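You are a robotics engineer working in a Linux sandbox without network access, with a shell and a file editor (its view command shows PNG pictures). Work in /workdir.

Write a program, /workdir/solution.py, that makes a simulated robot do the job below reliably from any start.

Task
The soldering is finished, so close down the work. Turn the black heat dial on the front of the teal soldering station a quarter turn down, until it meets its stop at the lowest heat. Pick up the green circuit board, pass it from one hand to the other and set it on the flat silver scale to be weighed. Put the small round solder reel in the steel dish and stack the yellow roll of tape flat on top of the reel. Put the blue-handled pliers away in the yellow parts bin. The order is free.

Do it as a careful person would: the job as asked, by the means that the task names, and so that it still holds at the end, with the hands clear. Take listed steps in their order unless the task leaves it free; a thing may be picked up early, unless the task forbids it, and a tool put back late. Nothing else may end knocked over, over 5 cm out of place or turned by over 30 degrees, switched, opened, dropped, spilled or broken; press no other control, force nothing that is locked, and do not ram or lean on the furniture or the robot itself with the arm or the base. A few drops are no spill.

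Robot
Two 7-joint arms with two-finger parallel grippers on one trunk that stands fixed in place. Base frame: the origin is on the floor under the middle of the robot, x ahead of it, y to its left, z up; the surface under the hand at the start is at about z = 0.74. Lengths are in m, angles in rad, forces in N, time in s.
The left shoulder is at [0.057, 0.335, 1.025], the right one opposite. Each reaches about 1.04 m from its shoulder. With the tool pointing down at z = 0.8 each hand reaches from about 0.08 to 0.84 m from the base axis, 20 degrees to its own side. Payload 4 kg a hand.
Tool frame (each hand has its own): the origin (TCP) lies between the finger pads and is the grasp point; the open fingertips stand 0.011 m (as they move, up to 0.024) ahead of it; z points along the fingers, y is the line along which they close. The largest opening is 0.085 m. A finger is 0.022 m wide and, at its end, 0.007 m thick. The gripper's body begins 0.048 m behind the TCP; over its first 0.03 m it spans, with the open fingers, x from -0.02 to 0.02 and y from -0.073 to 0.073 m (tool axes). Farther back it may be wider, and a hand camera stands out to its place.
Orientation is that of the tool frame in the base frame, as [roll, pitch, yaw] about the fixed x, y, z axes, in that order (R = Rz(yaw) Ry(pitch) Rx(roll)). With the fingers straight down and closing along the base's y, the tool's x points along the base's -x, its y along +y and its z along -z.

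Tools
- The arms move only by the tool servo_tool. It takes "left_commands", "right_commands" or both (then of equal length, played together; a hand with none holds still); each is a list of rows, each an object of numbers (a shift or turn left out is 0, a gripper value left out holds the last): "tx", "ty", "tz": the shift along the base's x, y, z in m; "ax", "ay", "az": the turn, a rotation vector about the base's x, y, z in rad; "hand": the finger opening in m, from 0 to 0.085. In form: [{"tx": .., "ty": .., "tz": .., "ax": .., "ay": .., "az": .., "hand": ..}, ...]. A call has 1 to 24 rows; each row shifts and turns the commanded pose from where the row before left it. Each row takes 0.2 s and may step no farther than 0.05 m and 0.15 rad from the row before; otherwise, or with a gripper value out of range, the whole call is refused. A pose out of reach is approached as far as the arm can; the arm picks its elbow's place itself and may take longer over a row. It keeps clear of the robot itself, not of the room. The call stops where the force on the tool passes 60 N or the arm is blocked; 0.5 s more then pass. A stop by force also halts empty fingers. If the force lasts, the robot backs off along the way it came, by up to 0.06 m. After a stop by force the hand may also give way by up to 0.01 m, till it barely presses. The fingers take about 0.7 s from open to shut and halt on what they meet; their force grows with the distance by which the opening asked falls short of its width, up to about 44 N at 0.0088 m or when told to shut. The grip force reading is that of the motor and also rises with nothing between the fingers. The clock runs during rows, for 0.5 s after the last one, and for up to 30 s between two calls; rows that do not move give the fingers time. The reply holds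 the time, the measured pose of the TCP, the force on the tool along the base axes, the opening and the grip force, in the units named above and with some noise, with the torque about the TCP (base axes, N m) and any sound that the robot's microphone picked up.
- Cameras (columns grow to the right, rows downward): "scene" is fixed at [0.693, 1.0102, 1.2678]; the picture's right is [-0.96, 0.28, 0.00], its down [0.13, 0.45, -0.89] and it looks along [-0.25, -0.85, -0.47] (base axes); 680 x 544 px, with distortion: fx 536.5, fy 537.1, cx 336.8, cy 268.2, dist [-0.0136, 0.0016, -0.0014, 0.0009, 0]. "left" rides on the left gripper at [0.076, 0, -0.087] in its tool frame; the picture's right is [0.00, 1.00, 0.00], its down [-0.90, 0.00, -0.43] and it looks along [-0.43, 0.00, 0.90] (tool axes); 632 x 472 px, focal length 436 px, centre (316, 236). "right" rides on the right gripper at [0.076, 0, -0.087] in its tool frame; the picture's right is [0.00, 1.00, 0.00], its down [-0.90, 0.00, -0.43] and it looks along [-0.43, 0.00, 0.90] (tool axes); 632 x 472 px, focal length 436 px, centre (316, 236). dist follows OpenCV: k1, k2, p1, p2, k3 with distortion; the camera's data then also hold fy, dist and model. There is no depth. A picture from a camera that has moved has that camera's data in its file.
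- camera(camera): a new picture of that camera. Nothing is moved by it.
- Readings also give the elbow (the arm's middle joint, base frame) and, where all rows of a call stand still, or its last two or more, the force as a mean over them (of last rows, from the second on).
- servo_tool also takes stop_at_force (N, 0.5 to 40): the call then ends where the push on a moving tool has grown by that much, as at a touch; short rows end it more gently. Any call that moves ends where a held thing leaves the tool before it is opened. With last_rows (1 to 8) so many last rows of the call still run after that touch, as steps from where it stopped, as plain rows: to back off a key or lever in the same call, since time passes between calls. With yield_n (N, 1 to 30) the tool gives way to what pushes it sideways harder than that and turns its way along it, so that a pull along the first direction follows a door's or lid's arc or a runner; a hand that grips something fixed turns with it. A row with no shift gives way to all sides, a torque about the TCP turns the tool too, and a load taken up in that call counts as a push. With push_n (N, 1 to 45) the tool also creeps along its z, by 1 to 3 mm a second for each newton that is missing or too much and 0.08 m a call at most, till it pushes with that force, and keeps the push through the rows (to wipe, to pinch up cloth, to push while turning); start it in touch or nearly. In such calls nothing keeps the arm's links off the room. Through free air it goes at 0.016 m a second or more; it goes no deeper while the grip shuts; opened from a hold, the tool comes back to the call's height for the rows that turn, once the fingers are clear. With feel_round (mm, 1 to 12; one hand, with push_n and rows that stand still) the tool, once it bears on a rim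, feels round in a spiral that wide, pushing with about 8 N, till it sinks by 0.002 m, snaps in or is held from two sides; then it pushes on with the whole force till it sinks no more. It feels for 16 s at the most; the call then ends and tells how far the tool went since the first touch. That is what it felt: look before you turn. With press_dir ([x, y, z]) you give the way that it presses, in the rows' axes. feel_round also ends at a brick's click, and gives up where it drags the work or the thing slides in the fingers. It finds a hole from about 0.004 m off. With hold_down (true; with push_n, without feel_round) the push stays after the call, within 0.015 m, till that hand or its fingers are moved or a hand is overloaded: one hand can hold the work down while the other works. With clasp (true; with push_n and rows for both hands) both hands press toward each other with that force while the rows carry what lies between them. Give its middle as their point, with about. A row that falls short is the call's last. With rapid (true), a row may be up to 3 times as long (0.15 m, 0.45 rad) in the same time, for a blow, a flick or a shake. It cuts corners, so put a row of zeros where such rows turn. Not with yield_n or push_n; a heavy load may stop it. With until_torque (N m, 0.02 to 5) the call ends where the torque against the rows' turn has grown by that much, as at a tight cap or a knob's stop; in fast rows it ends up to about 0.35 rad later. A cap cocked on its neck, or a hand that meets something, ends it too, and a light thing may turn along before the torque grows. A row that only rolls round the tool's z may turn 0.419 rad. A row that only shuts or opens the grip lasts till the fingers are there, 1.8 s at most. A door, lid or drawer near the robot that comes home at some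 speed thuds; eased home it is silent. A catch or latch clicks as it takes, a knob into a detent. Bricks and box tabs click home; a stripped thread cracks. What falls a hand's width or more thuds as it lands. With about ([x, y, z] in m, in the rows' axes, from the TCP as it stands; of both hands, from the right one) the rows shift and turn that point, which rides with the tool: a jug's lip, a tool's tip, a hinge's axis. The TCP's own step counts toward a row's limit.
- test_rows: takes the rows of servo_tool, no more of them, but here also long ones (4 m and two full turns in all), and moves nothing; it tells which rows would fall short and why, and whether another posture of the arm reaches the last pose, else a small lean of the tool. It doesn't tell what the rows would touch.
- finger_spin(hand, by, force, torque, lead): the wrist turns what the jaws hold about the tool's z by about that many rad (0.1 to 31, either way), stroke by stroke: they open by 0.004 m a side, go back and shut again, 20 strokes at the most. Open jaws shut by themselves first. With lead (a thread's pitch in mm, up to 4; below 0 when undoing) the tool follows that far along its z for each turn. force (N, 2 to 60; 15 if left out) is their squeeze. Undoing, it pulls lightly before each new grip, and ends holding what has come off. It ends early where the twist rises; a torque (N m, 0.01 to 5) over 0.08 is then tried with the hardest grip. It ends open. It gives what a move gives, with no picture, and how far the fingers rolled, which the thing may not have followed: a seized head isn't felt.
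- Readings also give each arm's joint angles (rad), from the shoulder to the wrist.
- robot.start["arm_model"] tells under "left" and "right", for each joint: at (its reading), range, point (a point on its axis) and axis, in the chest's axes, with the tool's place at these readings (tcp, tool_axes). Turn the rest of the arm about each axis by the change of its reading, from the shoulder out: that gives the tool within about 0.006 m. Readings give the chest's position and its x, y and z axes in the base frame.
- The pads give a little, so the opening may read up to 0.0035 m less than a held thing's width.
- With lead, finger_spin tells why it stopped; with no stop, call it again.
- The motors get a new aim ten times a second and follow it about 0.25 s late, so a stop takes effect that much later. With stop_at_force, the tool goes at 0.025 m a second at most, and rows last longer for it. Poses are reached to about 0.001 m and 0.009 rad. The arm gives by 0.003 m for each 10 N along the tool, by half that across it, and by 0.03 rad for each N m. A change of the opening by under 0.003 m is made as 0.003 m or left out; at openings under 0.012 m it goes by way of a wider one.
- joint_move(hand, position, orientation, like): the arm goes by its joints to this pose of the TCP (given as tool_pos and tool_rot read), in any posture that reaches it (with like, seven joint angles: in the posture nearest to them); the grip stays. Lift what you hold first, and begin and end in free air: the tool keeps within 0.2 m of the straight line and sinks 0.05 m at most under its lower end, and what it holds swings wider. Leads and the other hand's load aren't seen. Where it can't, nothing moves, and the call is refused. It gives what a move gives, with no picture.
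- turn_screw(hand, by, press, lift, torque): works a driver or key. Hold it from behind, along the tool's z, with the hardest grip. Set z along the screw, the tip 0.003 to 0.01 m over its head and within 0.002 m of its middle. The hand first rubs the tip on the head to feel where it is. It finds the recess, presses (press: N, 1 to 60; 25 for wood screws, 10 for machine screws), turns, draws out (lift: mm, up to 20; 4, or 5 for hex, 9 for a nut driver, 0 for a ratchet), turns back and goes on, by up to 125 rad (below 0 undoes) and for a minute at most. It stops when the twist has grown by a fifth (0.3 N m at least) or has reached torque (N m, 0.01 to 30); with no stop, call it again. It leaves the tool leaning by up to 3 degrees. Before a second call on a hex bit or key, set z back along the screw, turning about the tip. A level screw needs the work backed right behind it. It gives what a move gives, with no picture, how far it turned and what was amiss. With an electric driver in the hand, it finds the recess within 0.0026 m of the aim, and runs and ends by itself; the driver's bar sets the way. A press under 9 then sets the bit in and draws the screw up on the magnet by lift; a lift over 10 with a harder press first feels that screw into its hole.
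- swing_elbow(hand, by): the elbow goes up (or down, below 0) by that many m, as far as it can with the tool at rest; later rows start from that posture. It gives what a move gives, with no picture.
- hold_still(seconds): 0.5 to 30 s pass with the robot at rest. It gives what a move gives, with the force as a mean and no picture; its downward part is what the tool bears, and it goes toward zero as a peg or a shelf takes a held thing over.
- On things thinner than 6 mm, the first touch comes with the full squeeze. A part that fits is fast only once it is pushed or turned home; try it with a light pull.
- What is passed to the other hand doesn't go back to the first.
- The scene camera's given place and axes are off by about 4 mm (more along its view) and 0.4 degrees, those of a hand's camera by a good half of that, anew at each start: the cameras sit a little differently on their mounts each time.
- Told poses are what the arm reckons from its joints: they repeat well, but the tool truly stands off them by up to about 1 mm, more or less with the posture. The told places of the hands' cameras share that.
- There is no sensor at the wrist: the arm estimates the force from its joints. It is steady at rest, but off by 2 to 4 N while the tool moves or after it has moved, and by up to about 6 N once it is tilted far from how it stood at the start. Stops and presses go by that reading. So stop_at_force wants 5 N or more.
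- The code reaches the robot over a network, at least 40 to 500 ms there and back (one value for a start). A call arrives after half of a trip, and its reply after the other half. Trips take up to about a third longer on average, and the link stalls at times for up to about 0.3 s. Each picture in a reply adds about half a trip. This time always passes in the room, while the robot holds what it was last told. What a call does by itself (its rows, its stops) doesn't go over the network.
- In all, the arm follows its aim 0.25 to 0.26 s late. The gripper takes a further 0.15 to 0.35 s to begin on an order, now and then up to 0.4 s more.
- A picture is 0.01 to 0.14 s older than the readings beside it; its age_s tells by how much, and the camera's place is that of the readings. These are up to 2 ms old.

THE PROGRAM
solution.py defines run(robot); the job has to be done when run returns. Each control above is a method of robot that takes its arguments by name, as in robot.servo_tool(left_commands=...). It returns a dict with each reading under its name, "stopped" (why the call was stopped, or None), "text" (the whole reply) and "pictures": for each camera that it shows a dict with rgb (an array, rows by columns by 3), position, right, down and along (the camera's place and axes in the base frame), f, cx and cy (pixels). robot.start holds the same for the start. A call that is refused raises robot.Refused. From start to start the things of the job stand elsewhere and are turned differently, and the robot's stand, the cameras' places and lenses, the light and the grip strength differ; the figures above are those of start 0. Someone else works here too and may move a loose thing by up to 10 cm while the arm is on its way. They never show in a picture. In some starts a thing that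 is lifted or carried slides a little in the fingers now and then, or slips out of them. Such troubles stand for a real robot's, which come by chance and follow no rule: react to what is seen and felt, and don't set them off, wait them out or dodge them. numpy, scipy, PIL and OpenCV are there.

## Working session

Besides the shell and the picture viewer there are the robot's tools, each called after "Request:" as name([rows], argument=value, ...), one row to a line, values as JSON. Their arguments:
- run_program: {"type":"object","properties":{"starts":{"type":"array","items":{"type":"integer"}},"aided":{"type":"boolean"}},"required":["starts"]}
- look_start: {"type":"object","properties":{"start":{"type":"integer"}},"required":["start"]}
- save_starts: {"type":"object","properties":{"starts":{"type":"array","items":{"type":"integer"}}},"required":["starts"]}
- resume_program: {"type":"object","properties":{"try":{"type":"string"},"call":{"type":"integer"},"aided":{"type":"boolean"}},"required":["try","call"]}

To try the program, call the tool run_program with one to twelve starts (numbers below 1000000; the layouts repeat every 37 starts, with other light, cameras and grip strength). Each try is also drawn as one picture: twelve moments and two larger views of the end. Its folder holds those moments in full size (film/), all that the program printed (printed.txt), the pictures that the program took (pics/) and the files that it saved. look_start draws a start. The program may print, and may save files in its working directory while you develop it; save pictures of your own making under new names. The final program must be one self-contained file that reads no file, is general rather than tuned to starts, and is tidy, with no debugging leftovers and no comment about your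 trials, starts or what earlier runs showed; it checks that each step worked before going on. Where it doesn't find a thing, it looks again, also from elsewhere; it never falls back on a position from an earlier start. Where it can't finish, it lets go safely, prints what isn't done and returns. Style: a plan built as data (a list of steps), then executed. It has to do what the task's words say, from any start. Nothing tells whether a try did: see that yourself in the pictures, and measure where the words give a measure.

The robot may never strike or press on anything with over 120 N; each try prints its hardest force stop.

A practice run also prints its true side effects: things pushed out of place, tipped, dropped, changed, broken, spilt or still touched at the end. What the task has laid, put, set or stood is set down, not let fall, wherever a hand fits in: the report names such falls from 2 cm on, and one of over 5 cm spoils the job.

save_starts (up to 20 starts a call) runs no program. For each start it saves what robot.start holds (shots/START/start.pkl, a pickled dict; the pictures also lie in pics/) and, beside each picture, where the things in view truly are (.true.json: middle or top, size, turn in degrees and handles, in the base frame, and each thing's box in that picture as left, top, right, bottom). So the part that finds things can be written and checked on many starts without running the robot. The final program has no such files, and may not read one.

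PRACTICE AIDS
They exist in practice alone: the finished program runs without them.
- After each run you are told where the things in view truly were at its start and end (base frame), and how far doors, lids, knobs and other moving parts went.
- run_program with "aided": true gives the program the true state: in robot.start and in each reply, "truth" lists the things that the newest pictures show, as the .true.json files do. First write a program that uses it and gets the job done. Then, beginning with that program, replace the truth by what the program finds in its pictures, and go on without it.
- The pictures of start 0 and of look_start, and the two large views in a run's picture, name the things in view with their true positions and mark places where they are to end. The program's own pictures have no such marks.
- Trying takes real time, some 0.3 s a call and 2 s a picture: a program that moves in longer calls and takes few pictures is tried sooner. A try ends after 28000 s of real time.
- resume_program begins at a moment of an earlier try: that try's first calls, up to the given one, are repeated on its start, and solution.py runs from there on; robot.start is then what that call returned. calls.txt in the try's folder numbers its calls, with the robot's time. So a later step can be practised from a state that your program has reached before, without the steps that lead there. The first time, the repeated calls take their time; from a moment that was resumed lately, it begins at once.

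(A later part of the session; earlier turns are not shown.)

```bash
cd /workdir/dev; cat p6_tasks.py
```

```text
# --------------------------------------------------------------------------- picking and placing

CARRY_LEVEL = BENCH + 0.05      # a carried thing's underside clears the small parts on the bench
TIP_CLEARANCE = 0.0025          # of the fingertips over the level on which a thing stands
PLIERS_GRIP = -0.005            # along the pliers, near their centre of weight
HANDLE_WIDTH = 0.0135
GIVER_GRIP, TAKER_GRIP = 0.019, 0.009   # to either side of the board's middle
TAKER_TILT, TAKER_STANDOFF = deg(55), 0.12
PAN_OFFSET = 0.015              # the scale's display and key lie along its near edge


class Purpose(Enum):
    PLACE = auto()      # to set the thing on its support
    PASS = auto()       # to hold it out to the other hand
    SHIFT = auto()      # to get it out of an awkward place, by any grip that will do


class Site(NamedTuple):
    """A place for the fingers, in a thing's frame."""
    spot: np.ndarray    # the point of the underside that comes between the pads
    yaw: float
    width: float        # at which the fingers come to a halt
    tilts: tuple        # degrees by which the hand may lean
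    rolls: tuple = (0,)
    give: float = 0.0   # how much wider the thing is before it is squeezed
    cost: float = 0.0


class Grip(NamedTuple):
    site: Site
    pose: Pose
    opening: float      # of the fingers on their way in


def grip_pose(width, spot, yaw, tilt=0.0, roll=0.0):
    """Fingertips just clear of the ground, with the pads on both sides of a spot."""
    rise = TIP_CLEARANCE + 0.011 * abs(np.sin(tilt)) + (width / 2 + 0.008) * abs(np.sin(roll))
    tip = spot + rise * UP + (0.0095 - rise) * np.tan(tilt) * heading(yaw)
    return tool_with(tip_reach(width) * UP, tip, yaw, tilt, roll)


def grip_sites(thing, form, purpose):
    """Where the fingers can go on a thing that has this form."""
    if not thing.period:
        for yaw in deg(np.arange(0, 360, 15)):
            yield Site(np.zeros(3), yaw, thing.width, (0, -12, 12, -24, 24))
    for end in (0, np.pi):
        if thing is BOARD and purpose is Purpose.PASS:
            yield Site(GIVER_GRIP * heading(end), end, thing.width, (0, -10, -20, -30), (0, -4, 4))
        elif thing is BOARD:
            tilts = (0, -10, -20, -30, 15, 30)
            yield Site(np.zeros(3), end, thing.width, tilts, (0, -4, 4))
            if purpose is Purpose.SHIFT:
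                yield Site(np.zeros(3), end + np.pi / 2, BOARD_LENGTH, tilts, cost=1.0)
        elif thing is PLIERS:
            tilts, spread = (0, -8, 8, -16, 16), form.width - thing.width
            yield Site(PLIERS_GRIP * X, end, thing.width, tilts, (0, -5, 5), spread)
            for handle in form.lines if purpose is Purpose.SHIFT or spread < 0.007 else ():
                middle = handle.mean(0)
                along = bearing(np.linalg.svd(handle - middle)[2][0])
                yield Site(middle * (X + Y), along + end, HANDLE_WIDTH, tilts, (0, -6, 6, -12, 12),
                           cost=3.0)


def grips(bench, thing, purpose):
    """Ways to take a thing where it lies, each with a cost."""
    least_room = -0.004 if purpose is Purpose.SHIFT else 0.003
    for site in grip_sites(thing, bench.forms[thing], purpose):
        opening = min(site.width + site.give + FINGER_ROOM, FULLY_OPEN)
        fingers = np.vstack(finger_parts(opening))
        for tilt, roll in product(deg(site.tilts), deg(site.rolls)):
            pose = grip_pose(site.width + site.give / 2, site.spot, site.yaw, tilt, roll)
            tool = bench.places[thing].carry(pose.frame)
            lift = max(0.0, BENCH + 0.001 - tool.place(fingers)[:, 2].min())
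            pose = pose_of(tool).shifted(lift * UP)
            room, crowd = crowding(bench, thing, pose, opening)
            lean_cost = 3 * abs(tilt) + abs(pose.tilt) + 20 * abs(roll) + 5 * abs(pose.roll)
            if room > least_room:
                yield site.cost + lean_cost + 200 * lift + crowd, Grip(site, pose, opening)


def crowding(bench, thing, pose, opening):
    """The room that a gripping hand has from known things, and a cost for all that is in its way."""
    tip, across = tip_reach(opening), steps(0.013, 0.0065)
    pads = box(across, opening / 2 + np.r_[0.002, 0.007, 0.012, 0.017], tip - np.r_[0.004, 0.016])
    links = box(across, opening / 2 + np.r_[0.022, 0.034], (tip - 0.036,))
    probes = np.vstack([pads, links, pads * MIRROR, links * MIRROR])
    place, points = bench.places[thing].pos, pose.frame.place(hand_points(opening))
    ignored = [thing] + [under for under in (SCALE, REEL) if bench.within(under, place)]
    room = bench.clearance(points[points[:, 2] > place[2] + 0.008], ignored, hollow=True)
    misses = sum(apart(missed.pos, pose.pos) < 0.015 and abs(wrap(missed.yaw - pose.yaw)) < 0.4
                 for missed in bench.misses)
    clutter = bench.clutter(pose.frame.place(probes)).mean()
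    return room, 12 * ramp(room, 0.012, -0.004) ** 2 + 8 * clutter + 3 * misses


def plan_grip(bench, thing, arms, purpose, onward):
    """The best arm and grip. onward(arm, hold) lists (cost, pose) for where the thing goes next."""
    options, goals = [], {}
    for (cost, grip), arm in product(grips(bench, thing, purpose), arms):
        pose = arm.unwound(grip.pose)
        cost += arm.effort(pose) + apart(pose.pos, arm.shoulder)
        if np.isfinite(cost + arm.strain(pose.shifted(0.05 * UP))):
            hold = pose.frame.relative(bench.places[thing])
            key = arm, *np.round(np.c_[hold.rot, hold.pos] if thing.period else hold.rot[:, 2], 2).flat
            if key not in goals:
                goals[key] = min(onward(arm, hold), key=lambda choice: choice[0])
            options.append((cost + goals[key][0], arm, grip._replace(pose=pose), goals[key][1]))

    def way(arm, grip, goal):
        lifted = [arm.within_reach(pose.shifted(0.05 * UP)) for pose in (grip.pose, goal)]
        return arm.route(grip.pose) + lifted
    return bench.choose(options, way, f"the {thing.name}")


def following(pose, before, after):
    """A pose that has moved along with a thing."""
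    spin = wrap(after.yaw - before.yaw)
    return replace(pose, pos=after.pos + turn(spin * UP) @ (pose.pos - before.pos), yaw=pose.yaw + spin)


def has_moved(before, after, distance=0.012, angle=0.1):
    return apart(before.pos, after.pos) > distance or abs(wrap(after.yaw - before.yaw)) > angle


def close_in(bench, arm, thing, grip):
    """Bring the open fingers down around a thing, looking at it on the way; whether they are."""
    pose, upward = grip.pose, bench.places[thing].rot[:, 2]
    for height in (0.1, 0.035):
        before = bench.places[thing]
        above = pose.shifted(0.035 * upward + (height - 0.035) * UP)
        arm.travel(arm.within_reach(above), grip.opening)
        if not bench.sight(bench.look(arm), thing):
            bench.locate(thing)
            return False
        if has_moved(before, bench.places[thing], angle=0.15):
            return False
        pose = following(pose, before, bench.places[thing])
    arm.move(pose.shifted(0.028 * upward))
    short = arm.creep(pose, 0.005)
    before = bench.places[thing]
    bench.sight(bench.look(arm), thing)
    moved = has_moved(before, bench.places[thing], 0.005)
    if moved or short > (0.005 if bench.lies_flat(thing) else 0.009):
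        arm.move(arm.within_reach(pose.shifted(0.06 * upward)), pace=0.5)
        if not moved:
            bench.misses.append(pose)
            bench.locate(thing)
        return False
    if short > 0.002:
        arm.move(arm.pose.shifted(0.002 * upward))
    return True


def grasp(arm, thing, frame, spot, width):
    """Close the fingers on a spot of a thing and check by their opening that they have it."""
    wide = arm.opening
    arm.set_fingers(width - SQUEEZE)
    if not -0.006 < arm.opening - width < 0.0035:
        found = arm.opening
        arm.set_fingers(wide)
        raise Trouble(f"the fingers closed to {found * 1000:.0f} mm on the {thing.name}")
    hold = arm.tool.relative(frame)
    arm.load, arm.load_width = thing, width
    arm.hold = Frame(hold.pos - hold.place(spot[None])[0] * Y, hold.rot)


def pick_up(bench, thing, arms, purpose, onward):
    bench.place_of(thing)
    for _ in range(5):
        arm, grip = plan_grip(bench, thing, arms, purpose, onward)
        if close_in(bench, arm, thing, grip):
            grasp(arm, thing, bench.places[thing], grip.site.spot, grip.site.width)
            return arm
    raise Trouble(f"the fingers do not get around the {thing.name}")


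def holding_at(arm, hold, spot, yaw, roll=0.0):
    """The pose that holds a thing level, with its underside at the spot."""
    tilt, level_roll = lean(hold.rot[:, 2])
    return arm.unwound(tool_with(hold.pos, spot, yaw, tilt, level_roll + roll))


def carry_way(bench, arm, goal):
    """Up, across and to the goal's place, no higher than needed to clear what is on the bench."""
    load = arm.hold.place(arm.load.body)
    points = np.vstack([hand_points(arm.opening), load])
    here = arm.pose
    level = [pose.pos[2] + CARRY_LEVEL - pose.frame.place(load)[:, 2].min() for pose in (here, goal)]
    for height in max(*level, goal.pos[2]) + np.arange(0, 0.2, 0.005):
        ends = [arm.within_reach(pose.at_height(height)) for pose in (here, goal)]
        poses = ends[:1] + arm.line(*ends, 0.02, 0.2)
        if bench.clearance(np.vstack([pose.frame.place(points) for pose in poses])) > 0.009:
            break
    return ends


def way_to_rest(bench, arm, rest):
    return carry_way(bench, arm, rest) + [rest]


def carry(bench, arm, goal):
    arm.move(*carry_way(bench, arm, goal))


def rest_poses(bench, support, arm, hold, yaws=None):
    """Ways to set a held thing on its support, each with a cost."""
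    frame = bench.places[support]
    spot = frame.pos + {DISH: DISH_FLOOR, BIN: BIN_FLOOR}.get(support, support.height) * UP
    if support is BIN:
        for end, roll in product((0, np.pi), deg([0, -4, 4])):
            pose = holding_at(arm, hold, spot, frame.yaw + end, roll)
            knuckles = frame.local(pose.frame.place(-0.075 * UP[None])[0])
            pose = pose.shifted(-knuckles[1] * frame.rot[:, 1])
            room = bench.clearance(pose.frame.place(HAND_BODY), [PLIERS], hollow=True)
            yield arm.effort(pose) + 25 * abs(roll) + 10 * ramp(room, 0.004, -0.004), pose
        return
    if support is SCALE:
        spot += PAN_OFFSET * heading(frame.yaw) * np.sign(np.cos(frame.yaw))
    for yaw in yaws or bearing(spot - arm.shoulder) + deg(np.arange(-180, 180, 30)):
        pose = holding_at(arm, hold, spot, yaw)
        yield arm.effort(pose) + 0.4 * abs(arm.spin(pose)), pose


def set_down(bench, arm, support):
    """Carry the arm's load to its support, see that this is still there, and set the load on it."""
    for _ in range(4):
        before = bench.place_of(support)
        options = [(cost, arm, pose) for cost, pose in rest_poses(bench, support, arm, arm.hold)]
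        _, rest = bench.choose(options, partial(way_to_rest, bench), f"the {support.name}")
        back = {DISH: 0.02, REEL: 0.05, SCALE: 0.08}.get(support, 0.0)
        carry(bench, arm, rest.shifted(0.04 * UP - back * heading(rest.yaw)))
        if bench.sight(bench.look(arm), support) and not has_moved(before, bench.places[support]):
            break
        bench.locate(support)
        if not has_moved(before, bench.places[support]):
            bench.take_turn(arm)
            carry(bench, arm, rest.shifted(0.04 * UP))
            break
    else:
        raise Trouble(f"the {support.name} does not stay where it was seen")
    poses = [pose for _, pose in rest_poses(bench, support, arm, arm.hold, [rest.yaw])]
    lower(bench, arm, min(poses, key=rest.turn_to), 0.115 if support is BIN else 0.034)


def lower(bench, arm, rest, feel_from, early=0.012):
    """Bring the load down till it rests, at most so much early; let go and lift the hand clear."""
    thing, beyond = arm.load, 0.01
    over = arm.within_reach(rest.at_height(max(arm.tool.pos[2], rest.pos[2] + feel_from)))
    arm.move(over)
    arm.move(rest.shifted(feel_from * UP), pace=0.6)
    short = arm.creep(rest.shifted(-beyond * UP), beyond + 0.003, 6.0, 0.003)
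    if not 0.002 < short < beyond + early:
        arm.move(over, pace=0.6)
        raise Trouble(f"the {thing.name} did not come to rest at the expected height")
    arm.load = None
    bench.note(thing, arm.carried)
    arm.set_fingers(arm.opening + (0.01 if thing is PLIERS else FINGER_ROOM))
    arm.move(arm.within_reach(arm.pose.shifted(0.1 * UP)), pace=0.5)


def poses_at(arm, hold, spot=BENCH_MIDDLE):
    """Ways to hold a thing level at a spot, each with a cost."""
    for yaw in deg(np.arange(-180, 180, 30)):
        pose = holding_at(arm, hold, spot, yaw)
        yield arm.effort(pose), pose


def put_aside(bench, arm):
    """Set the arm's load on a bare part of the bench, with room for a hand to take it again."""
    grid = box(np.arange(0.15, 0.88, 0.004), np.arange(-0.6, 0.6, 0.004), (BENCH,))
    clutter = KDTree(grid[bench.clutter(grid) > 0.5])
    spots = box(np.arange(0.3, 0.72, 0.02), np.arange(-0.45, 0.46, 0.02), (BENCH,))
    options = []
    for _, pose in poses_at(arm, arm.hold):
        lying = upright(np.zeros(3), pose.frame.carry(arm.hold).yaw)
        plans = spots[:, None] + lying.place(bench.forms[arm.load].body[::4]) * (X + Y)
        costs = 10 * ramp(clutter.query(plans)[0].min(1), 0.045, 0.0) ** 2
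        costs += 2 * apart(spots, BENCH_MIDDLE) + apart(spots, arm.tool.pos)
        for best in np.argsort(costs)[:40]:
            rest = holding_at(arm, arm.hold, spots[best], pose.yaw)
            room = bench.clearance(np.vstack([plans[best], rest.frame.place(hand_points(FULLY_OPEN))]))
            options.append((costs[best] + arm.effort(rest) + 10 * ramp(room, 0.03, 0.0), arm, rest))
    _, rest = bench.choose(options, partial(way_to_rest, bench), "a free spot")
    carry(bench, arm, rest)
    lower(bench, arm, rest, 0.045, early=0.04)


def fetch(bench, thing, arms, purpose, onward):
    """Pick a thing up. If it lies awkwardly, either hand first shifts it to a free spot."""
    try:
        return pick_up(bench, thing, arms, purpose, onward)
    except OutOfReach:
        put_aside(bench, pick_up(bench, thing, bench.arms, Purpose.SHIFT, poses_at))
        bench.locate(thing)
        return pick_up(bench, thing, arms, purpose, onward)


def put(bench, thing, support, arms=None):
    bench.place_of(support)
    arm = bench.holder(thing) or fetch(bench, thing, arms or bench.arms, Purpose.PLACE,
                                       partial(rest_poses, bench, support))
    set_down(bench, arm, support)


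# ------------------------------------------------------------------------------------ handing over

def taking_pose(giver_pose, board):
    """The pose in which the other hand takes the free end of the board."""
    along = board.rot[:, 0] * np.sign(board.rot[:, 0] @ heading(giver_pose.yaw))
    tip = giver_pose.pos + tip_reach(BOARD.width) * giver_pose.frame.rot[:, 2]
    given = (tip - board.pos) @ along
    spot = board.pos + along * min(-TAKER_GRIP, given - GIVER_GRIP - TAKER_GRIP)
    return grip_pose(BOARD.width, spot, giver_pose.yaw, TAKER_TILT)


def offer_poses(bench, giver, hold):
    """Ways to hold the board out to the other hand, low over a free spot, each with a cost."""
    taker = bench.other(giver)
    spots = box(np.arange(0.48, 0.69, 0.04), np.arange(-0.2, 0.13, 0.04), (BENCH,))
    under = spots[:, None] + np.vstack([circle(radius, 0.002, 12) for radius in (0.02, 0.045, 0.07)])
    costs = 5 * bench.clutter(under).mean(1) + 2 * apart(spots, bench.places[SCALE].pos)
    costs += [3 * ramp(bench.clearance(points), 0.01, -0.01) for points in under]
    for (spot, cost), yaw in product(zip(spots, costs), deg([45, 60, 75])):
        pose = holding_at(giver, hold, spot + (CARRY_LEVEL - BENCH) * UP, giver.side * yaw)
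        taking = taker.unwound(taking_pose(pose, pose.frame.carry(hold)))
        standoff = taking.shifted(-TAKER_STANDOFF * taking.frame.rot[:, 2])
        cost += giver.strain(pose) + sum(map(taker.strain, (taking, standoff)))
        cost += 10 * ramp(bench.clearance(taking.frame.place(HAND_BODY)), 0.02, 0.005)
        cost += 3 * sum(apart(missed.pos, pose.pos) < 0.05 for missed in bench.misses)
        yield cost + 0.5 * abs(yaw - deg(60)), pose


def hand_over(bench, giver):
    """The taking hand comes in aslant, looks at the board and grips it before the other lets go."""
    taker = bench.other(giver)
    options = [(cost + apart(pose.pos, giver.tool.pos), giver, pose)
               for cost, pose in offer_poses(bench, giver, giver.hold)]
    _, offer = bench.choose(options, partial(carry_way, bench), "a place to pass the board")
    carry(bench, giver, offer)
    board = offer.frame.carry(giver.hold).pos
    bench.look(giver)
    giver.move(holding_at(giver, giver.hold, board, offer.yaw))

    taking = taker.unwound(taking_pose(giver.pose, giver.carried))
    back = -taking.frame.rot[:, 2]
    if not taker.can_follow(taker.route(taking.shifted(TAKER_STANDOFF * back)) + [taking]):
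        bench.misses.append(offer)
        raise Trouble("the other hand cannot reach the board")
    taker.travel(taking.shifted(TAKER_STANDOFF * back), BOARD.width + FINGER_ROOM)
    try:
        taker.move(taking.shifted(0.045 * back))
        giver.check_load()
        bench.measure_hold(giver, taker.look())
        taking = taker.unwound(taking_pose(giver.pose, giver.carried))
        taker.move(taking.shifted(0.035 * back))
        if taker.creep(taking, 0.004, 8.0) > 0.004:
            raise Trouble("the taking hand met something on its way to the board")
        giver.check_load()
        grasp(taker, BOARD, giver.carried, np.zeros(3), BOARD.width)
    except Trouble:
        taker.move(taker.pose.shifted(0.08 * back))
        giver.check_load()
        raise
    giver.load = None
    giver.set_fingers(BOARD.width + FINGER_ROOM)
    bench.board_passed = taker.opening > BOARD.width - 0.006
    giver.move(giver.pose.shifted(0.05 * UP + 0.015 * heading(offer.yaw)), pace=0.5)
    giver.move(giver.within_reach(giver.pose.shifted(0.06 * UP + 0.06 * heading(offer.yaw))))
    giver.park()
    taker.check_load()


def weigh_board(bench):
    """The board is passed to the hand on the scale's side, which sets it down."""
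    taker = bench.left if bench.place_of(SCALE).pos[1] > 0 else bench.right
    if not bench.board_passed:
        if taker.load:
            put_aside(bench, taker)
        giver = bench.other(taker)
        if not giver.load:
            fetch(bench, BOARD, [giver], Purpose.PASS, partial(offer_poses, bench))
        hand_over(bench, giver)
    put(bench, BOARD, SCALE, [taker])


# --------------------------------------------------------------------------------------- the dial
# The dial's frame lies where its axis meets the panel, with x into the station and z up.
# Its angles count clockwise from straight up, as the robot sees them.

DIAL_ON_STATION = np.array([-0.061, -0.02, 0.048])
DIAL_LENGTH, DIAL_WIDTH = 0.0145, 0.0225
LOWEST_HEAT = deg(-100)
DIAL_TILT = deg(55)
STROKE, OVERRUN = deg(34), deg(10)
FIGURES = np.array([(0, -0.0214 * np.sin(a), 0.0214 * np.cos(a)) for a in deg([-100, 0, 100])])


def white_marks(view, frame, spots):
    """How much brighter than the black around them these spots of the panel or dial are."""
    value = np.exp(view.read(view.colour, view.pixels(frame.place(spots)))[..., 2])
    return np.maximum(value - np.median(value) - 0.15, 0)


def find_dial(view, rough):
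    """The dial's frame from the three figures printed around it; None if they do not show."""
    across, upward = steps(0.0066, 0.0003), steps(0.003, 0.0003)
    patch = box((0,), across, upward)
    tries = box((0,), steps(0.009, 0.001), steps(0.012, 0.001))
    spots = tries[:, None, None] + FIGURES[:, None] + patch[::3]
    shift = tries[white_marks(view, rough, spots).mean(2).prod(1).argmax()]
    rows, targets = [[0, 0, 0.2, 0], [0, 0, 0, 0.0005]], [0.2 * rough.pos[2], 0]
    for figure in FIGURES:
        middle = figure + shift
        for _ in range(3):
            white = white_marks(view, rough, middle + patch * [1, 1.1, 1.3])
            if white.mean() < 0.02:
                return None
            middle = white @ (middle + patch * [1, 1.1, 1.3]) / white.sum()
        ray = rough.place(middle[None])[0] - view.camera.pos
        beside = np.eye(3) - np.outer(ray, ray) / (ray @ ray)
        rows += list(np.c_[beside, beside @ np.cross(UP, rough.rot @ figure)])
        targets += list(beside @ (view.camera.pos - rough.rot @ figure))
    (*pos, spin), misfit, *_ = np.linalg.lstsq(np.array(rows), np.array(targets), rcond=None)
    return upright(pos, rough.yaw + spin) if misfit[0] < 0.002 ** 2 else None


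def pointer_angle(view, dial):
    """The angle of the white line on the dial's face; None if it does not show."""
    face = box((-DIAL_LENGTH,), steps(0.012, 0.0003), steps(0.012, 0.0003))
    face = face[np.hypot(*face[:, 1:].T) < 0.0105]
    white = white_marks(view, dial, face)
    if white.max() < 0.15:
        return None
    white = np.maximum(white - 0.3 * white.max(), 0)
    middle = white @ face[:, 1:] / white.sum()
    line = np.linalg.eigh(np.cov(face[:, 1:].T, aweights=white))[1][:, 1]
    y, z = line * np.sign(line @ middle)
    return float(np.arctan2(-y, z))


def dial_grip(dial):
    """Fingers slanting down onto the dial's sides, their upper corners just off the panel."""
    tip = dial.place(np.array([[-0.0025 - 0.011 * np.cos(DIAL_TILT), 0, -0.002]]))[0]
    return tool_with(tip_reach(DIAL_WIDTH) * UP, tip, dial.yaw, DIAL_TILT)


def read_dial(bench):
    """Bring a hand in front of the dial; that arm, the dial's frame and its angle."""
    for back, aside in ((0.045, 0.0), (0.06, 0.012), (0.04, -0.01)):
        station = bench.place_of(STATION)
        station = upright(station.pos, wrap(station.yaw - bearing(station.pos), np.pi) + bearing(station.pos))
        rough = Frame(station.place(DIAL_ON_STATION[None])[0], station.rot)
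        grip = dial_grip(rough)
        front = grip.shifted(-back * grip.frame.rot[:, 2] + aside * rough.rot[:, 1])
        options = [(arm.strain(front) + apart(arm.shoulder, front.pos), arm, front) for arm in bench.arms]
        arm, front = bench.choose(options, Arm.route, "the dial")
        arm.travel(front, 0.04)
        view = bench.look(arm)
        dial = find_dial(view, rough)
        angle = dial and pointer_angle(view, dial)
        if angle is not None:
            return arm, dial, angle
        bench.locate(STATION)
    raise Trouble("the heat dial cannot be made out")


def dial_stroke(dial, start, end, step):
    """The poses of a hand that turns about the dial's axis from one angle to another."""
    grip, axis = dial_grip(dial), turns(dial.rot[:, 0])[0]
    return [pose_of(grip.frame.nudged(angle * axis, dial.pos), grip.yaw)
            for angle in np.linspace(start, end, int(abs(end - start) / step) + 2)]


def turn_dial_down(bench):
    """Turn it in short strokes, with a grip light enough to slip when the dial meets its stop."""
    arm, dial, angle = read_dial(bench)
    total = max(angle - LOWEST_HEAT, 0) + OVERRUN
    count = int(np.ceil(total / STROKE))
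    grip, loose = dial_grip(dial), DIAL_WIDTH + 0.011

    def follow(poses):
        if arm.play(poses):
            raise Trouble("the hand was stopped while turning the dial")

    try:
        arm.move(grip.shifted(-0.025 * grip.frame.rot[:, 2]), opening=loose)
        if arm.creep(grip, 0.004, 8.0) > 0.004:
            raise Trouble("the fingers met something on their way to the dial")
        for stroke in range(count):
            before = arm.tool
            arm.set_fingers(DIAL_WIDTH - 0.0037)
            if abs(arm.opening - DIAL_WIDTH + 0.0008) > 0.002:
                raise Trouble("the fingers did not close on the dial")
            # Closing draws the hand toward the dial's true middle; rows go on from the last aim.
            aim = dial_grip(dial)
            dial = Frame(dial.pos + before.local(arm.tool.pos)[1] * before.rot[:, 1], dial.rot)
            follow([aim] + dial_stroke(dial, 0, -total / count, 0.04))
            arm.set_fingers(loose)
            if stroke < count - 1:
                follow(dial_stroke(dial, -total / count, 0, 0.1))
    finally:
        if arm.opening < loose - 0.004:
            arm.set_fingers(loose)
        arm.move(arm.pose.shifted(-0.04 * arm.tool.rot[:, 2]), pace=0.4)


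# -------------------------------------------------------------------------------------- checks

def dial_is_down(bench):
    return bool(abs(read_dial(bench)[2] - LOWEST_HEAT) < deg(3.5))


def rests_in(bench, thing, support, inset):
    """Look whether a thing lies at least this far within its support's outline."""
    bench.locate(support)
    bench.locate(thing)
    return bool(bench.within(support, bench.places[thing].pos, inset))


def pliers_are_in_bin(bench):
    return rests_in(bench, PLIERS, BIN, 0.02) and bench.places[PLIERS].pos[2] < BENCH + 0.04


def board_is_on_scale(bench):
    return bench.board_passed and rests_in(bench, BOARD, SCALE, 0.05) and bench.lies_flat(BOARD)


def tape_covers_reel(bench):
    """Whether the tape was last seen lying flat and squarely on the reel."""
    return (TAPE in bench.places and bench.within(REEL, bench.places[TAPE].pos, REEL.radius - 0.007)
            and bench.lies_flat(TAPE))


def tape_is_stacked(bench):
    return rests_in(bench, TAPE, DISH, 0.035) and tape_covers_reel(bench)


def reel_was_in_dish(bench):
    return REEL in bench.places and bench.within(DISH, bench.places[REEL].pos)


def reel_is_in_dish(bench):
    if tape_covers_reel(bench) and tape_is_stacked(bench):
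        return True
    return rests_in(bench, REEL, DISH, 0.048) and bench.lies_flat(REEL)


# -------------------------------------------------------------------------------------- the plan

class Step(NamedTuple):
    name: str
    action: Callable            # these three take the bench
    check: Callable
    ready: Callable = None      # what has to hold before the step can begin


PLAN = [
    Step("turn the heat dial down to its stop", turn_dial_down, dial_is_down),
    Step("put the pliers in the parts bin", partial(put, thing=PLIERS, support=BIN),
         pliers_are_in_bin),
    Step("put the solder reel in the dish", partial(put, thing=REEL, support=DISH), reel_is_in_dish),
    Step("pass the circuit board to the other hand and set it on the scale", weigh_board,
         board_is_on_scale),
    Step("stack the tape on the reel", partial(put, thing=TAPE, support=REEL), tape_is_stacked,
         ready=reel_was_in_dish),
]
TRIES = 6


def attempt(bench, name, action):
    """Run an action or a check; False if it says no or meets trouble, which is printed."""
    try:
        result = action(bench)
    except Trouble as trouble:
        print(f"{name}: {trouble}")
        if isinstance(trouble, Dropped):
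            bench.note(trouble.thing, upright([*trouble.where[:2], BENCH]))
            attempt(bench, name, partial(Bench.locate, thing=trouble.thing))
        return False
    return result is None or bool(result)


def free_hands(bench):
    for arm in bench.arms:
        if arm.load:
            put_aside(bench, arm)


def park_hands(bench):
    for arm in bench.arms:
        arm.park()


def carry_out(bench, step):
    """Whether the step got done. After every second failure a held thing is put down."""
    if step.ready and not step.ready(bench):
        return False
    for tried in range(TRIES):
        if attempt(bench, step.name, step.action) and attempt(bench, step.name, step.check):
            return True
        if tried % 2:
            attempt(bench, step.name, free_hands)
    return False


def run(robot):
    bench = Bench(robot)
    attempt(bench, "look over the bench", Bench.first_survey)
    for step in PLAN:
        carry_out(bench, step)
    undone = [step.name for step in PLAN
              if not (attempt(bench, step.name, step.check) or carry_out(bench, step))]
    attempt(bench, "free the hands", free_hands)
    attempt(bench, "clear the hands", park_hands)
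    print("Not done: " + "; ".join(undone) if undone else "All steps are done.")
```

```bash
cd /workdir/dev; cat p2_shapes.py p3_vision.py
```

```text
# ------------------------------------------------------------------------ shapes of the things
# A thing's frame lies in the middle of its underside, with x along its length.

def circle(radius, height, count=48):
    angle = np.linspace(0, 2 * np.pi, count + 1)
    return np.c_[radius * np.cos(angle), radius * np.sin(angle), np.full(count + 1, height)]


def loop(corners, spacing):
    """A closed line through the corners, with points about this far apart."""
    corners = np.array(corners, float)
    pieces = [np.linspace(a, b, max(1, round(np.linalg.norm(b - a) / spacing)), endpoint=False)
              for a, b in zip(corners, np.roll(corners, -1, 0))]
    return np.vstack(pieces + [corners[:1]])


def rectangle(length, width, height, spacing, bevel=0.0):
    x, y = length / 2, width / 2
    half = [(x, bevel - y), (x, y - bevel), (x - bevel, y), (bevel - x, y)] if bevel else [
        (x, -y), (x, y)]
    return loop([(s * a, s * b, height) for s in (1, -1) for a, b in half], spacing)


@dataclass(frozen=True, eq=False)
class Thing:
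    """What a thing looks like. Its lines run with its colour on their left."""
    name: str
    tint: str
    lines: tuple
    height: float
    margin: float               # how far beside its lines the colour is tested
    period: float = 0.0         # the turn after which it looks the same; 0 if it is round
    solid: bool = False         # its sides have its colour too
    patches: tuple = ()         # (tint, points) that it also shows
    width: float = 0.0          # between the fingers that hold it
    forms: tuple = ()           # other shapes that it can take

    def __post_init__(self):
        ends = np.concatenate([np.stack([line[:-1], line[1:]], 1) for line in self.lines])
        edge = ends.mean(1)
        along = ends[:, 1] - ends[:, 0]
        outward = np.cross(along, UP)
        outward /= np.linalg.norm(outward, axis=1, keepdims=True)
        body = np.vstack([edge] + [points for _, points in self.patches])
        body = np.vstack([body, body * [1, 1, 0]])
        vars(self).update(ends=ends, edge=edge, outward=outward, body=body,
                          radius=float(np.hypot(*body[:, :2].T).max()))


def pliers(spread, forms=()):
    """The pliers with their two halves turned apart about the rivet by this angle."""
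    profile = [(-0.086, 0.0160, 0.0250), (-0.076, 0.0143, 0.0269), (-0.052, 0.0147, 0.0274),
               (-0.028, 0.0134, 0.0266), (-0.010, 0.0110, 0.0248), (0.008, 0.0063, 0.0235),
               (0.016, 0.0085, 0.0210)]
    corners = [(x, inner, 0.008) for x, inner, _ in profile]
    corners += [(x, outer, 0.008) for x, _, outer in profile[::-1]]
    half = upright(np.zeros(3)).nudged(-spread / 2 * turns(UP)[0], 0.047 * X)
    handle = half.place(loop(corners, 0.009))
    jaw = half.place(box(np.linspace(0.04, 0.084, 5), (-0.005,), (0.012,)))
    return Thing("pliers", "blue", (handle, handle[::-1] * MIRROR), 0.016, 0.005, 2 * np.pi,
                 patches=(("metal", np.vstack([jaw, jaw * MIRROR])),),
                 width=0.051 + 0.06 * spread, forms=forms)


BIN_HEIGHT, BIN_FLOOR = 0.11, 0.003
BIN_RIM = [(-0.1145, -0.0745, 0.11), (0.055, -0.0745, 0.11), (0.1145, -0.0745, 0.05),
           (0.1145, 0.0745, 0.05), (0.055, 0.0745, 0.11), (-0.1145, 0.0745, 0.11)]
DISH_FLOOR = 0.014
BOARD_LENGTH, PCB_LEVEL = 0.07, 0.0095

REEL = Thing("solder reel", "grey", (circle(0.026, 0.022),), 0.022, 0.004, width=0.052,
             patches=(("grey", circle(0.012, 0.022, 8)),))
TAPE = Thing("roll of tape", "yellow", (circle(0.031, 0.019, 40), circle(0.0203, 0.019, 24)[::-1]),
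             0.019, 0.004, solid=True, width=0.062,
             patches=(("plain", circle(0.0175, 0.019, 12)),))
BOARD = Thing("circuit board", "green", (rectangle(BOARD_LENGTH, 0.05, PCB_LEVEL, 0.004),), 0.023,
              0.004, np.pi, width=0.05)
PLIERS = pliers(0.0, tuple(pliers(spread) for spread in deg(np.arange(2, 37, 2))))
DISH = Thing("steel dish", "steel", (circle(0.075, 0.042, 72),), 0.042, 0.007,
             patches=(("grey", np.vstack([circle(r, DISH_FLOOR, 12) for r in (0.04, 0.055)])),))
BIN = Thing("parts bin", "yellow", (loop(BIN_RIM, 0.01),), BIN_HEIGHT, 0.008, 2 * np.pi, True,
            patches=(("yellow", rectangle(0.22, 0.14, 0.03, 0.03)),))
SCALE = Thing("scale", "grey", (rectangle(0.218, 0.168, 0.018, 0.01, 0.014),), 0.018, 0.008, np.pi,
              patches=(("grey", rectangle(0.13, 0.1, 0.018, 0.03)),))
STATION = Thing("soldering station", "teal", (rectangle(0.12, 0.108, 0.09, 0.008),), 0.092, 0.007,
                np.pi, True, patches=(("teal", rectangle(0.06, 0.09, 0.092, 0.02)),))
THINGS = (REEL, TAPE, BOARD, PLIERS, DISH, BIN, SCALE, STATION)
WALL_SLOPES = {DISH: 0.4, BIN: 0.0}


# ----------------------------------------------------------------- shape of a hand (tool frame)

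def tip_reach(opening):
    """How far the fingertips stand ahead of the TCP; they swing forward as they close."""
    return np.sqrt(0.0575 ** 2 - (opening / 2 - 0.0057) ** 2) - 0.033


def finger_parts(opening):
    """Corners of the convex parts of both fingers."""
    gap, tip = opening / 2, tip_reach(opening)
    knuckle = 0.063 + 0.12 * opening
    links = [(gap - 0.001, tip - 0.038), (gap + 0.033, tip - 0.046), (knuckle, -0.074),
             (knuckle, -0.084), (0.01, -0.084)]
    parts = [box((-0.011, 0.011), (gap, gap + 0.0075), (tip, tip - 0.04)),
             box((-0.011, 0.011), (gap, gap + 0.0145), (tip - 0.007, tip - 0.04)),
             np.array([(x, y, z) for x in (-0.019, 0.019) for y, z in links])]
    return parts + [part * MIRROR for part in parts]


HAND_BODY = np.vstack([
    box((0.064, 0.082, 0.1), (-0.017, 0.017), (-0.083, -0.116)),        # camera
    box((-0.054,), (-0.02, 0.02), (-0.084, -0.121)),                    # box opposite it
    box((0.082,), (-0.048, 0, 0.048), (-0.135, -0.172)),                # wrist module
    *[circle(0.042, z, 8) for z in (-0.1, -0.15, -0.2, -0.25, -0.31)]])


def pad_edges():
    """Edges of the open finger pads that stand out against the bench."""
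    gap, tip = FULLY_OPEN / 2, tip_reach(FULLY_OPEN)
    lines = [np.linspace(a, b, 9) for a, b in (
        ((0.0092, gap + 0.006, tip - 0.0008), (0.0092, gap + 0.001, tip - 0.0008)),
        ((0.006, gap, tip), (-0.006, gap, tip)),
        ((-0.0108, gap, tip - 0.007), (-0.0108, gap, tip - 0.028)))]
    lines += [line[::-1] * MIRROR for line in lines]
    return np.concatenate([np.stack([line[:-1], line[1:]], 1) for line in lines])


# --------------------------------------------------------------------------------------- vision

TINTS = {
    "grey": lambda r, b, v: ramp(np.hypot(r + 0.145, b - 0.3), 0.2, 0.11) * ramp(v, -1.5, -1.0),
    "steel": lambda r, b, v: np.maximum(
        TINTS["grey"](r, b, v),
        ramp(np.hypot(r + 0.06, b - 0.12), 0.3, 0.2) * ramp(abs(v + 1.15), 0.75, 0.5)),
    "metal": lambda r, b, v: np.maximum(TINTS["grey"](r, b, v),
                                        ramp(v, -0.3, -0.6) * ramp(b, 0.6, 0.45)),
    "yellow": lambda r, b, v: ramp(b, -0.17, -0.33) * ramp(r, -0.25, -0.15),
    "plain": lambda r, b, v: ramp(b, -0.33, -0.17),
    "green": lambda r, b, v: ramp(r + 0.6 * b, -0.02, -0.11) * ramp(r, -0.13, -0.2)
    * ramp(b, 0.33, 0.25),
    "blue": lambda r, b, v: ramp(b, 0.45, 0.6) * ramp(r, -0.21, -0.28),
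    "teal": lambda r, b, v: ramp(r, -0.28, -0.4) * ramp(b, 0.15, 0.27) * ramp(b, 0.58, 0.46),
    "finger": lambda r, b, v: ramp(v, -0.1, -0.4),
    "clutter": lambda r, b, v: np.maximum(ramp(np.hypot(r, b), 0.14, 0.22), ramp(v, -0.6, -0.9)),
}
BACK_ROW = 0.87     # from this x on, the bench is taken up by appliances
TUMBLING = np.vstack([0.005 * shifts(X, Y, UP), 0.25 * turns(X, Y), 0.15 * turns(UP)])


class Sighting(NamedTuple):
    frame: Frame
    colour: float       # how well the colours match, up to 1
    edges: float        # the share of the visible outline that lies on an edge
    seen: float         # the share of the outline that is visible
    form: Thing

    @property
    def fit(self):
        return self.edges + 0.45 * self.colour if self.colour > 0.25 else 0.0

    @property
    def merit(self):
        return self.fit + 0.2 * self.seen

    @property
    def plausible(self):
        """Good enough where the thing is expected."""
        return self.fit > 0.98

    @property
    def sure(self):
        """Good enough anywhere."""
        return self.fit > 1.08 + 0.8 * max(0.7 - self.seen, 0)

    @property
    def beyond_doubt(self):
        return self.fit > 1.27


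class Finder:
    """Fits shapes to what one or more pictures show."""
    slack = 0.0006      # how far an edge may lie from where the shape puts it

    def snap(self, ends, tint, frame, freedom, reach):
        """Move a frame, by twists of about the sizes in freedom, till its outline lies on edges."""
        middles = ends.mean(1)
        pivot = frame.place(middles).mean(0)
        slack = max(1.0, self.slack * self.magnification(frame.place(middles)))
        amount, identity = np.zeros(len(freedom)), np.eye(len(freedom))
        for width in np.maximum([reach, reach, reach / 2, 0, 0], 1.5 + 1.5 * slack):
            outline = frame.nudged(amount @ freedom, pivot).place(ends)
            middle, normal, offset, weight, clear = self.edge_offsets(outline, tint, width)
            probes = frame.nudged((amount + 0.01 * identity) @ freedom, pivot)
            slope = 100 * ((self.pixels(probes.place(middles)) - middle) * normal).sum(-1).T
            step = np.zeros(len(freedom))
            for scale in (width, width / 2, width / 4, width / 4):
                trust = weight / (1 + ((offset - slope @ step) / scale) ** 2) ** 2 / 4
                step = np.linalg.solve(slope.T * trust @ slope + identity,
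                                       slope.T * trust @ offset - amount)
            amount += step
        fitting = weight * ramp(abs(offset - slope @ step), 2 * slack, slack)
        return frame.nudged(amount @ freedom, pivot), fitting.sum() / (clear.sum() + 1)

    def scores(self, thing, frames, least_seen):
        """A quick rating of many candidate frames, by colour alone."""
        scores = [np.zeros(0)]
        for start in range(0, len(frames.pos), 4000):
            match, seen = self.colour_match(thing, frames.pick(slice(start, start + 4000)), 2)
            scores.append(match * (seen >= least_seen) * (0.7 + 0.3 * seen))
        return np.concatenate(scores)

    def fits(self, thing, frames, freedom, least_seen):
        """A few distinct candidates with a good rating, snapped to the edges."""
        scores, sightings = self.scores(thing, frames, least_seen), []
        while len(sightings) < 4 and scores.max(initial=0) > 0.1:
            rough = frames.pick(scores.argmax())
            near = np.linalg.norm(frames.pos - rough.pos, axis=1) < 2 * thing.margin
            scores[near & (abs(frames.rot - rough.rot).max((1, 2)) <= 0.3)] = 0
            reach = np.clip(thing.margin * self.magnification(rough.pos[None]), 4, 14)
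            frame, edges = self.snap(thing.ends, thing.tint, rough, freedom, reach)
            match, seen = self.colour_match(thing, frame)
            sightings.append(Sighting(frame, float(match), float(edges), float(seen), thing))
        return sightings

    def best_fit(self, thing, frames, freedom, least_seen):
        """The best sighting, in any of the thing's forms; None if no candidate is in view."""
        sightings = []
        for form in (thing, *thing.forms):
            if not any(sighting.beyond_doubt for sighting in sightings):
                sightings += self.fits(form, frames, freedom, least_seen)
        return best_of(sightings)

    def candidates(self, thing, spots):
        """Upright frames, at every turn, on those spots that show some of the thing's colour."""
        probes = circle(0.6 * thing.radius, thing.edge[:, 2].mean(), 9)
        if thing is PLIERS:
            probes = circle(0.045, 0.008, 36)
        if thing.width:
            spots = spots[spots[:, 0] < BACK_ROW]
        share = self.visible_tint(thing.tint, spots[:, None] + probes)
        spots = spots[share > {PLIERS: 0.04, TAPE: 0.1}.get(thing, 0.3)]
        count = max(1, int(thing.period * thing.radius / (1.6 * thing.margin)))
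        rots = turn(np.outer(np.arange(count) * thing.period / count, UP))
        return Frame(np.repeat(spots, count, 0), np.tile(rots, (len(spots), 1, 1)))

    def find(self, thing, near, radius, ground, least_seen):
        """Look for an upright thing around a place; ground gives the level of spots."""
        spots = spots_around(near, radius, thing.margin * (1.25 if thing.period else 0.9), [BENCH])
        spots[:, 2] = ground(spots)
        return self.best_fit(thing, self.candidates(thing, spots), sliding(thing), least_seen)

    def find_tumbled(self, thing, near, radius, least_seen):
        """Look for a thing that may lie aslant or on top of others, narrowing down by rounds."""
        levels = BENCH + np.arange(0, 0.12 if thing is PLIERS else 0.06, 0.012)
        rough = self.candidates(thing, spots_around(near, radius, 2 * thing.margin, levels))
        scatter = np.random.default_rng(0).normal(size=(4, 60, 60, 6)) * TUMBLING.sum(0)
        sightings = []
        for form in (thing, *thing.forms[3::5]):
            frames = rough
            for twists in scatter * np.array([1, 1, 0.5, 0.25])[:, None, None, None]:
                best = np.argsort(-self.scores(form, frames, least_seen))[:len(twists)]
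                if not len(best):
                    return None
                batches = [frame.nudged(twist, frame.place(form.edge).mean(0))
                           for frame, twist in zip(map(frames.pick, best), twists)]
                frames = Frame(*map(np.concatenate, zip(*batches)))
            sightings += self.fits(form, frames, TUMBLING, least_seen)
        best = best_of(sightings)
        return best and self.best_fit(thing, best.frame.pick(None), TUMBLING, least_seen)


class View(Finder):
    """A hand camera's picture: log red/green, blue/green and brightness, relative to the bench."""

    def __init__(self, picture, tool, wood=None):
        self.tool = tool
        self.camera = Frame(np.array(picture["position"], float),
                            np.array([picture[k] for k in ("right", "down", "along")], float).T)
        self.focal = np.array([picture["f"], picture.get("fy", picture["f"])])
        self.centre = np.array([picture["cx"], picture["cy"]], float)
        light = np.log(cv2.GaussianBlur(picture["rgb"].astype(np.float32), (0, 0), 0.9) + 4)
        colour = light - light[..., 1:2] * np.float32([1, 0, 1])
        colour = colour[..., [0, 2, 1]]
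        self.wood = self.bench_colour(colour[::3, ::3].reshape(-1, 3), wood)
        self.colour = (colour - self.wood).astype(np.float32)
        self.clear = np.zeros(colour.shape[:2], np.float32)
        self.clear[2:-2, 2:-2] = 1
        self.tints = {}

    @staticmethod
    def bench_colour(pixels, known):
        red, blue, value = pixels.T
        if known is None:
            return np.median(pixels[(red > -0.03) & (abs(blue + 0.38) < 0.27) & (value > 4.3)], 0)
        wooden = (np.hypot(red - known[0], blue - known[1]) < 0.08) & (value > known[2] - 0.8)
        return np.median(pixels[wooden], 0) if wooden.mean() > 0.1 else known

    def pixels(self, points):
        local = self.camera.local(points)
        return local[..., :2] / np.maximum(local[..., 2:], 0.005) * self.focal + self.centre

    def magnification(self, points):
        """Pixels to the metre at these points."""
        return self.focal[0] / np.median(np.linalg.norm(points - self.camera.pos, axis=1))

    @staticmethod
    def read(layer, pixels):
        flat = pixels.reshape(-1, 2).astype(np.float32)
        grid = np.pad(flat, ((0, -len(flat) % 1024), (0, 0))).reshape(-1, 1024, 2)
        values = cv2.remap(layer, grid, None, cv2.INTER_LINEAR)
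        return values.reshape(-1, *layer.shape[2:])[:len(flat)].reshape(
            pixels.shape[:-1] + layer.shape[2:])

    def tint(self, name):
        if name not in self.tints:
            share = TINTS[name](*cv2.split(self.colour)).astype(np.float32)
            if name == "green":     # copper rings pierce it
                share = cv2.morphologyEx(share, cv2.MORPH_CLOSE, np.ones((9, 9)))
            self.tints[name] = share
        return self.tints[name]

    def silhouette(self, points, grow):
        mask = np.zeros(self.clear.shape, np.uint8)
        hull = cv2.convexHull(np.clip(self.pixels(points), -5000, 5000).astype(np.int32))
        cv2.fillConvexPoly(mask, hull, 1)
        cv2.polylines(mask, [hull], True, 1, 2 * grow + 1)
        return mask > 0

    def hide(self, points, grow=5):
        self.clear[self.silhouette(points, grow)] = 0

    def visible_tint(self, name, points):
        return self.read(self.tint(name) * self.clear, self.pixels(points)).mean(-1)

    def mean_tint(self, name, points):
        pixels = self.pixels(points)
        clear = self.read(self.clear, pixels)
        return ((self.read(self.tint(name), pixels) * clear).sum(-1) + 0.005) / (clear.sum(-1) + 0.01)

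    def colour_match(self, thing, frames, stride=1):
        """How well a thing's colour stops at its outline, and how much of that is in view."""
        edge, beside = thing.edge[::stride], thing.margin * thing.outward[::stride]
        inner, outer = (self.pixels(frames.place(edge + s * beside)) for s in (-1, 1))
        clear = self.read(self.clear, inner) * self.read(self.clear, outer)
        inside, outside = (self.read(self.tint(thing.tint), p) for p in (inner, outer))
        if thing.solid:
            foot = self.pixels(frames.place((edge + beside) * [1, 1, 0]))
            hidden = 1 - self.read(self.clear, foot)
            outside = np.minimum(outside, self.read(self.tint(thing.tint), foot) + hidden)
        if thing.tint in ("grey", "steel"):     # these may lie on their like
            contrast = self.read(self.colour, inner) - self.read(self.colour, outer)
            outside *= ramp(np.linalg.norm(contrast * [3, 3, 1], axis=-1), 0.25, 0.05)
        match = (inside * (1 - outside) * clear).sum(-1) / (clear.sum(-1) + 1)
        for name, points in thing.patches:
            match *= 0.3 + 0.7 * self.mean_tint(name, frames.place(points))
        return match, clear.mean(-1)

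    def edge_offsets(self, ends, tint, reach):
        """For each piece of an outline: its middle, normal, and the nearby edge's offset and weight."""
        ends = self.pixels(ends)
        middle, along = ends.mean(1), ends[:, 1] - ends[:, 0]
        normal = np.c_[-along[:, 1], along[:, 0]] / (np.hypot(*along.T)[:, None] + 1e-9)
        offsets = steps(reach + 3, 0.5)
        line = middle[:, None] + offsets[:, None] * normal[:, None]
        colour, share = self.read(self.colour, line), self.read(self.tint(tint), line)
        contrast = np.linalg.norm((colour[:, 8:-4] - colour[:, 4:-8]) * [2, 2, 1], axis=-1)
        strength = contrast / (contrast + 0.15) * (0.25 + 0.75 * share[:, :-12])
        offsets = offsets[6:-6]
        best = (strength * (1 - 0.6 * share[:, 12:]) * (1 - 0.3 * (offsets / reach) ** 2)).argmax(1)
        near = abs(offsets - offsets[best, None]) <= 1.5
        sharp = near * contrast ** 3 + 1e-12
        rows = np.arange(len(ends))
        clear = self.read(self.clear, line[:, 3:-3]).min(1) > 0.99
        if tint != "grey":
            strength *= 1 - 0.6 * share[:, 12:]
        weight = ramp(contrast[rows, best], 0.04, 0.1) * ramp(strength[rows, best], 0.02, 0.2)
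        return middle, normal, (sharp * offsets).sum(1) / sharp.sum(1), weight * clear, clear


class Stereo(Finder):
    """Views from different sides, used as one; together they tell height and slant."""
    slack = 0.001

    def __init__(self, views):
        self.views = views

    def pixels(self, points):
        return np.concatenate([view.pixels(points) for view in self.views], -2)

    def magnification(self, points):
        return np.mean([view.magnification(points) for view in self.views])

    def visible_tint(self, name, points):
        return np.min([view.visible_tint(name, points) for view in self.views], 0)

    def colour_match(self, thing, frames, stride=1):
        match, seen = zip(*(view.colour_match(thing, frames, stride) for view in self.views))
        return np.mean(match, 0), np.min(seen, 0)

    def edge_offsets(self, ends, tint, reach):
        parts = zip(*(view.edge_offsets(ends, tint, reach) for view in self.views))
        return [np.concatenate(part) for part in parts]


def best_of(sightings):
    return max(filter(None, sightings), key=lambda sighting: sighting.merit, default=None)


def preferring(expected, search):
    """The sighting that was expected, unless a search finds a clearly better one."""
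    other = None if expected and expected.beyond_doubt else search()
    expected = expected if expected and expected.plausible else None
    if other and other.sure and (not expected or other.merit > expected.merit + 0.08):
        return other
    return expected


def spots_around(middle, radius, spacing, levels):
    span = steps(radius, spacing)
    spots = box(middle[0] + span, middle[1] + span, levels)
    return spots[apart(spots, middle) <= radius]


def sliding(thing):
    """The ways in which a thing can move on a flat top."""
    ways = [0.01 * shifts(X, Y), 0.001 * shifts(UP)]
    return np.vstack(ways + [0.2 * turns(UP)] if thing.period else ways)


def mount_error(views):
    """Where a hand's camera truly sits, relative to its given place, from how its pads appear."""
    ends, errors = pad_edges(), []
    span = steps(0.007, 0.001)
    for view in views:
        tool = view.tool
        middle, normal, *_ = view.edge_offsets(tool.place(ends), "finger", 3)
        tried = tool.nudged(box(span, span, span) @ shifts(*view.camera.rot.T), tool.pos)
        pixels = view.pixels(tried.place(ends.mean(1)))
        inner, outer = (view.read(view.colour, pixels + s * normal)[..., 2] for s in (-2.5, 2.5))
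        rough = tried.pick(np.clip(outer - inner, 0, 0.6).sum(1).argmax())
        pads, support = view.snap(ends, "finger", rough, 0.01 * shifts(*view.camera.rot.T), 4)
        if support > 0.6:
            errors.append((tool.pos - pads.pos) @ view.camera.rot)
    return np.median(errors, 0) if errors else np.zeros(3)
```

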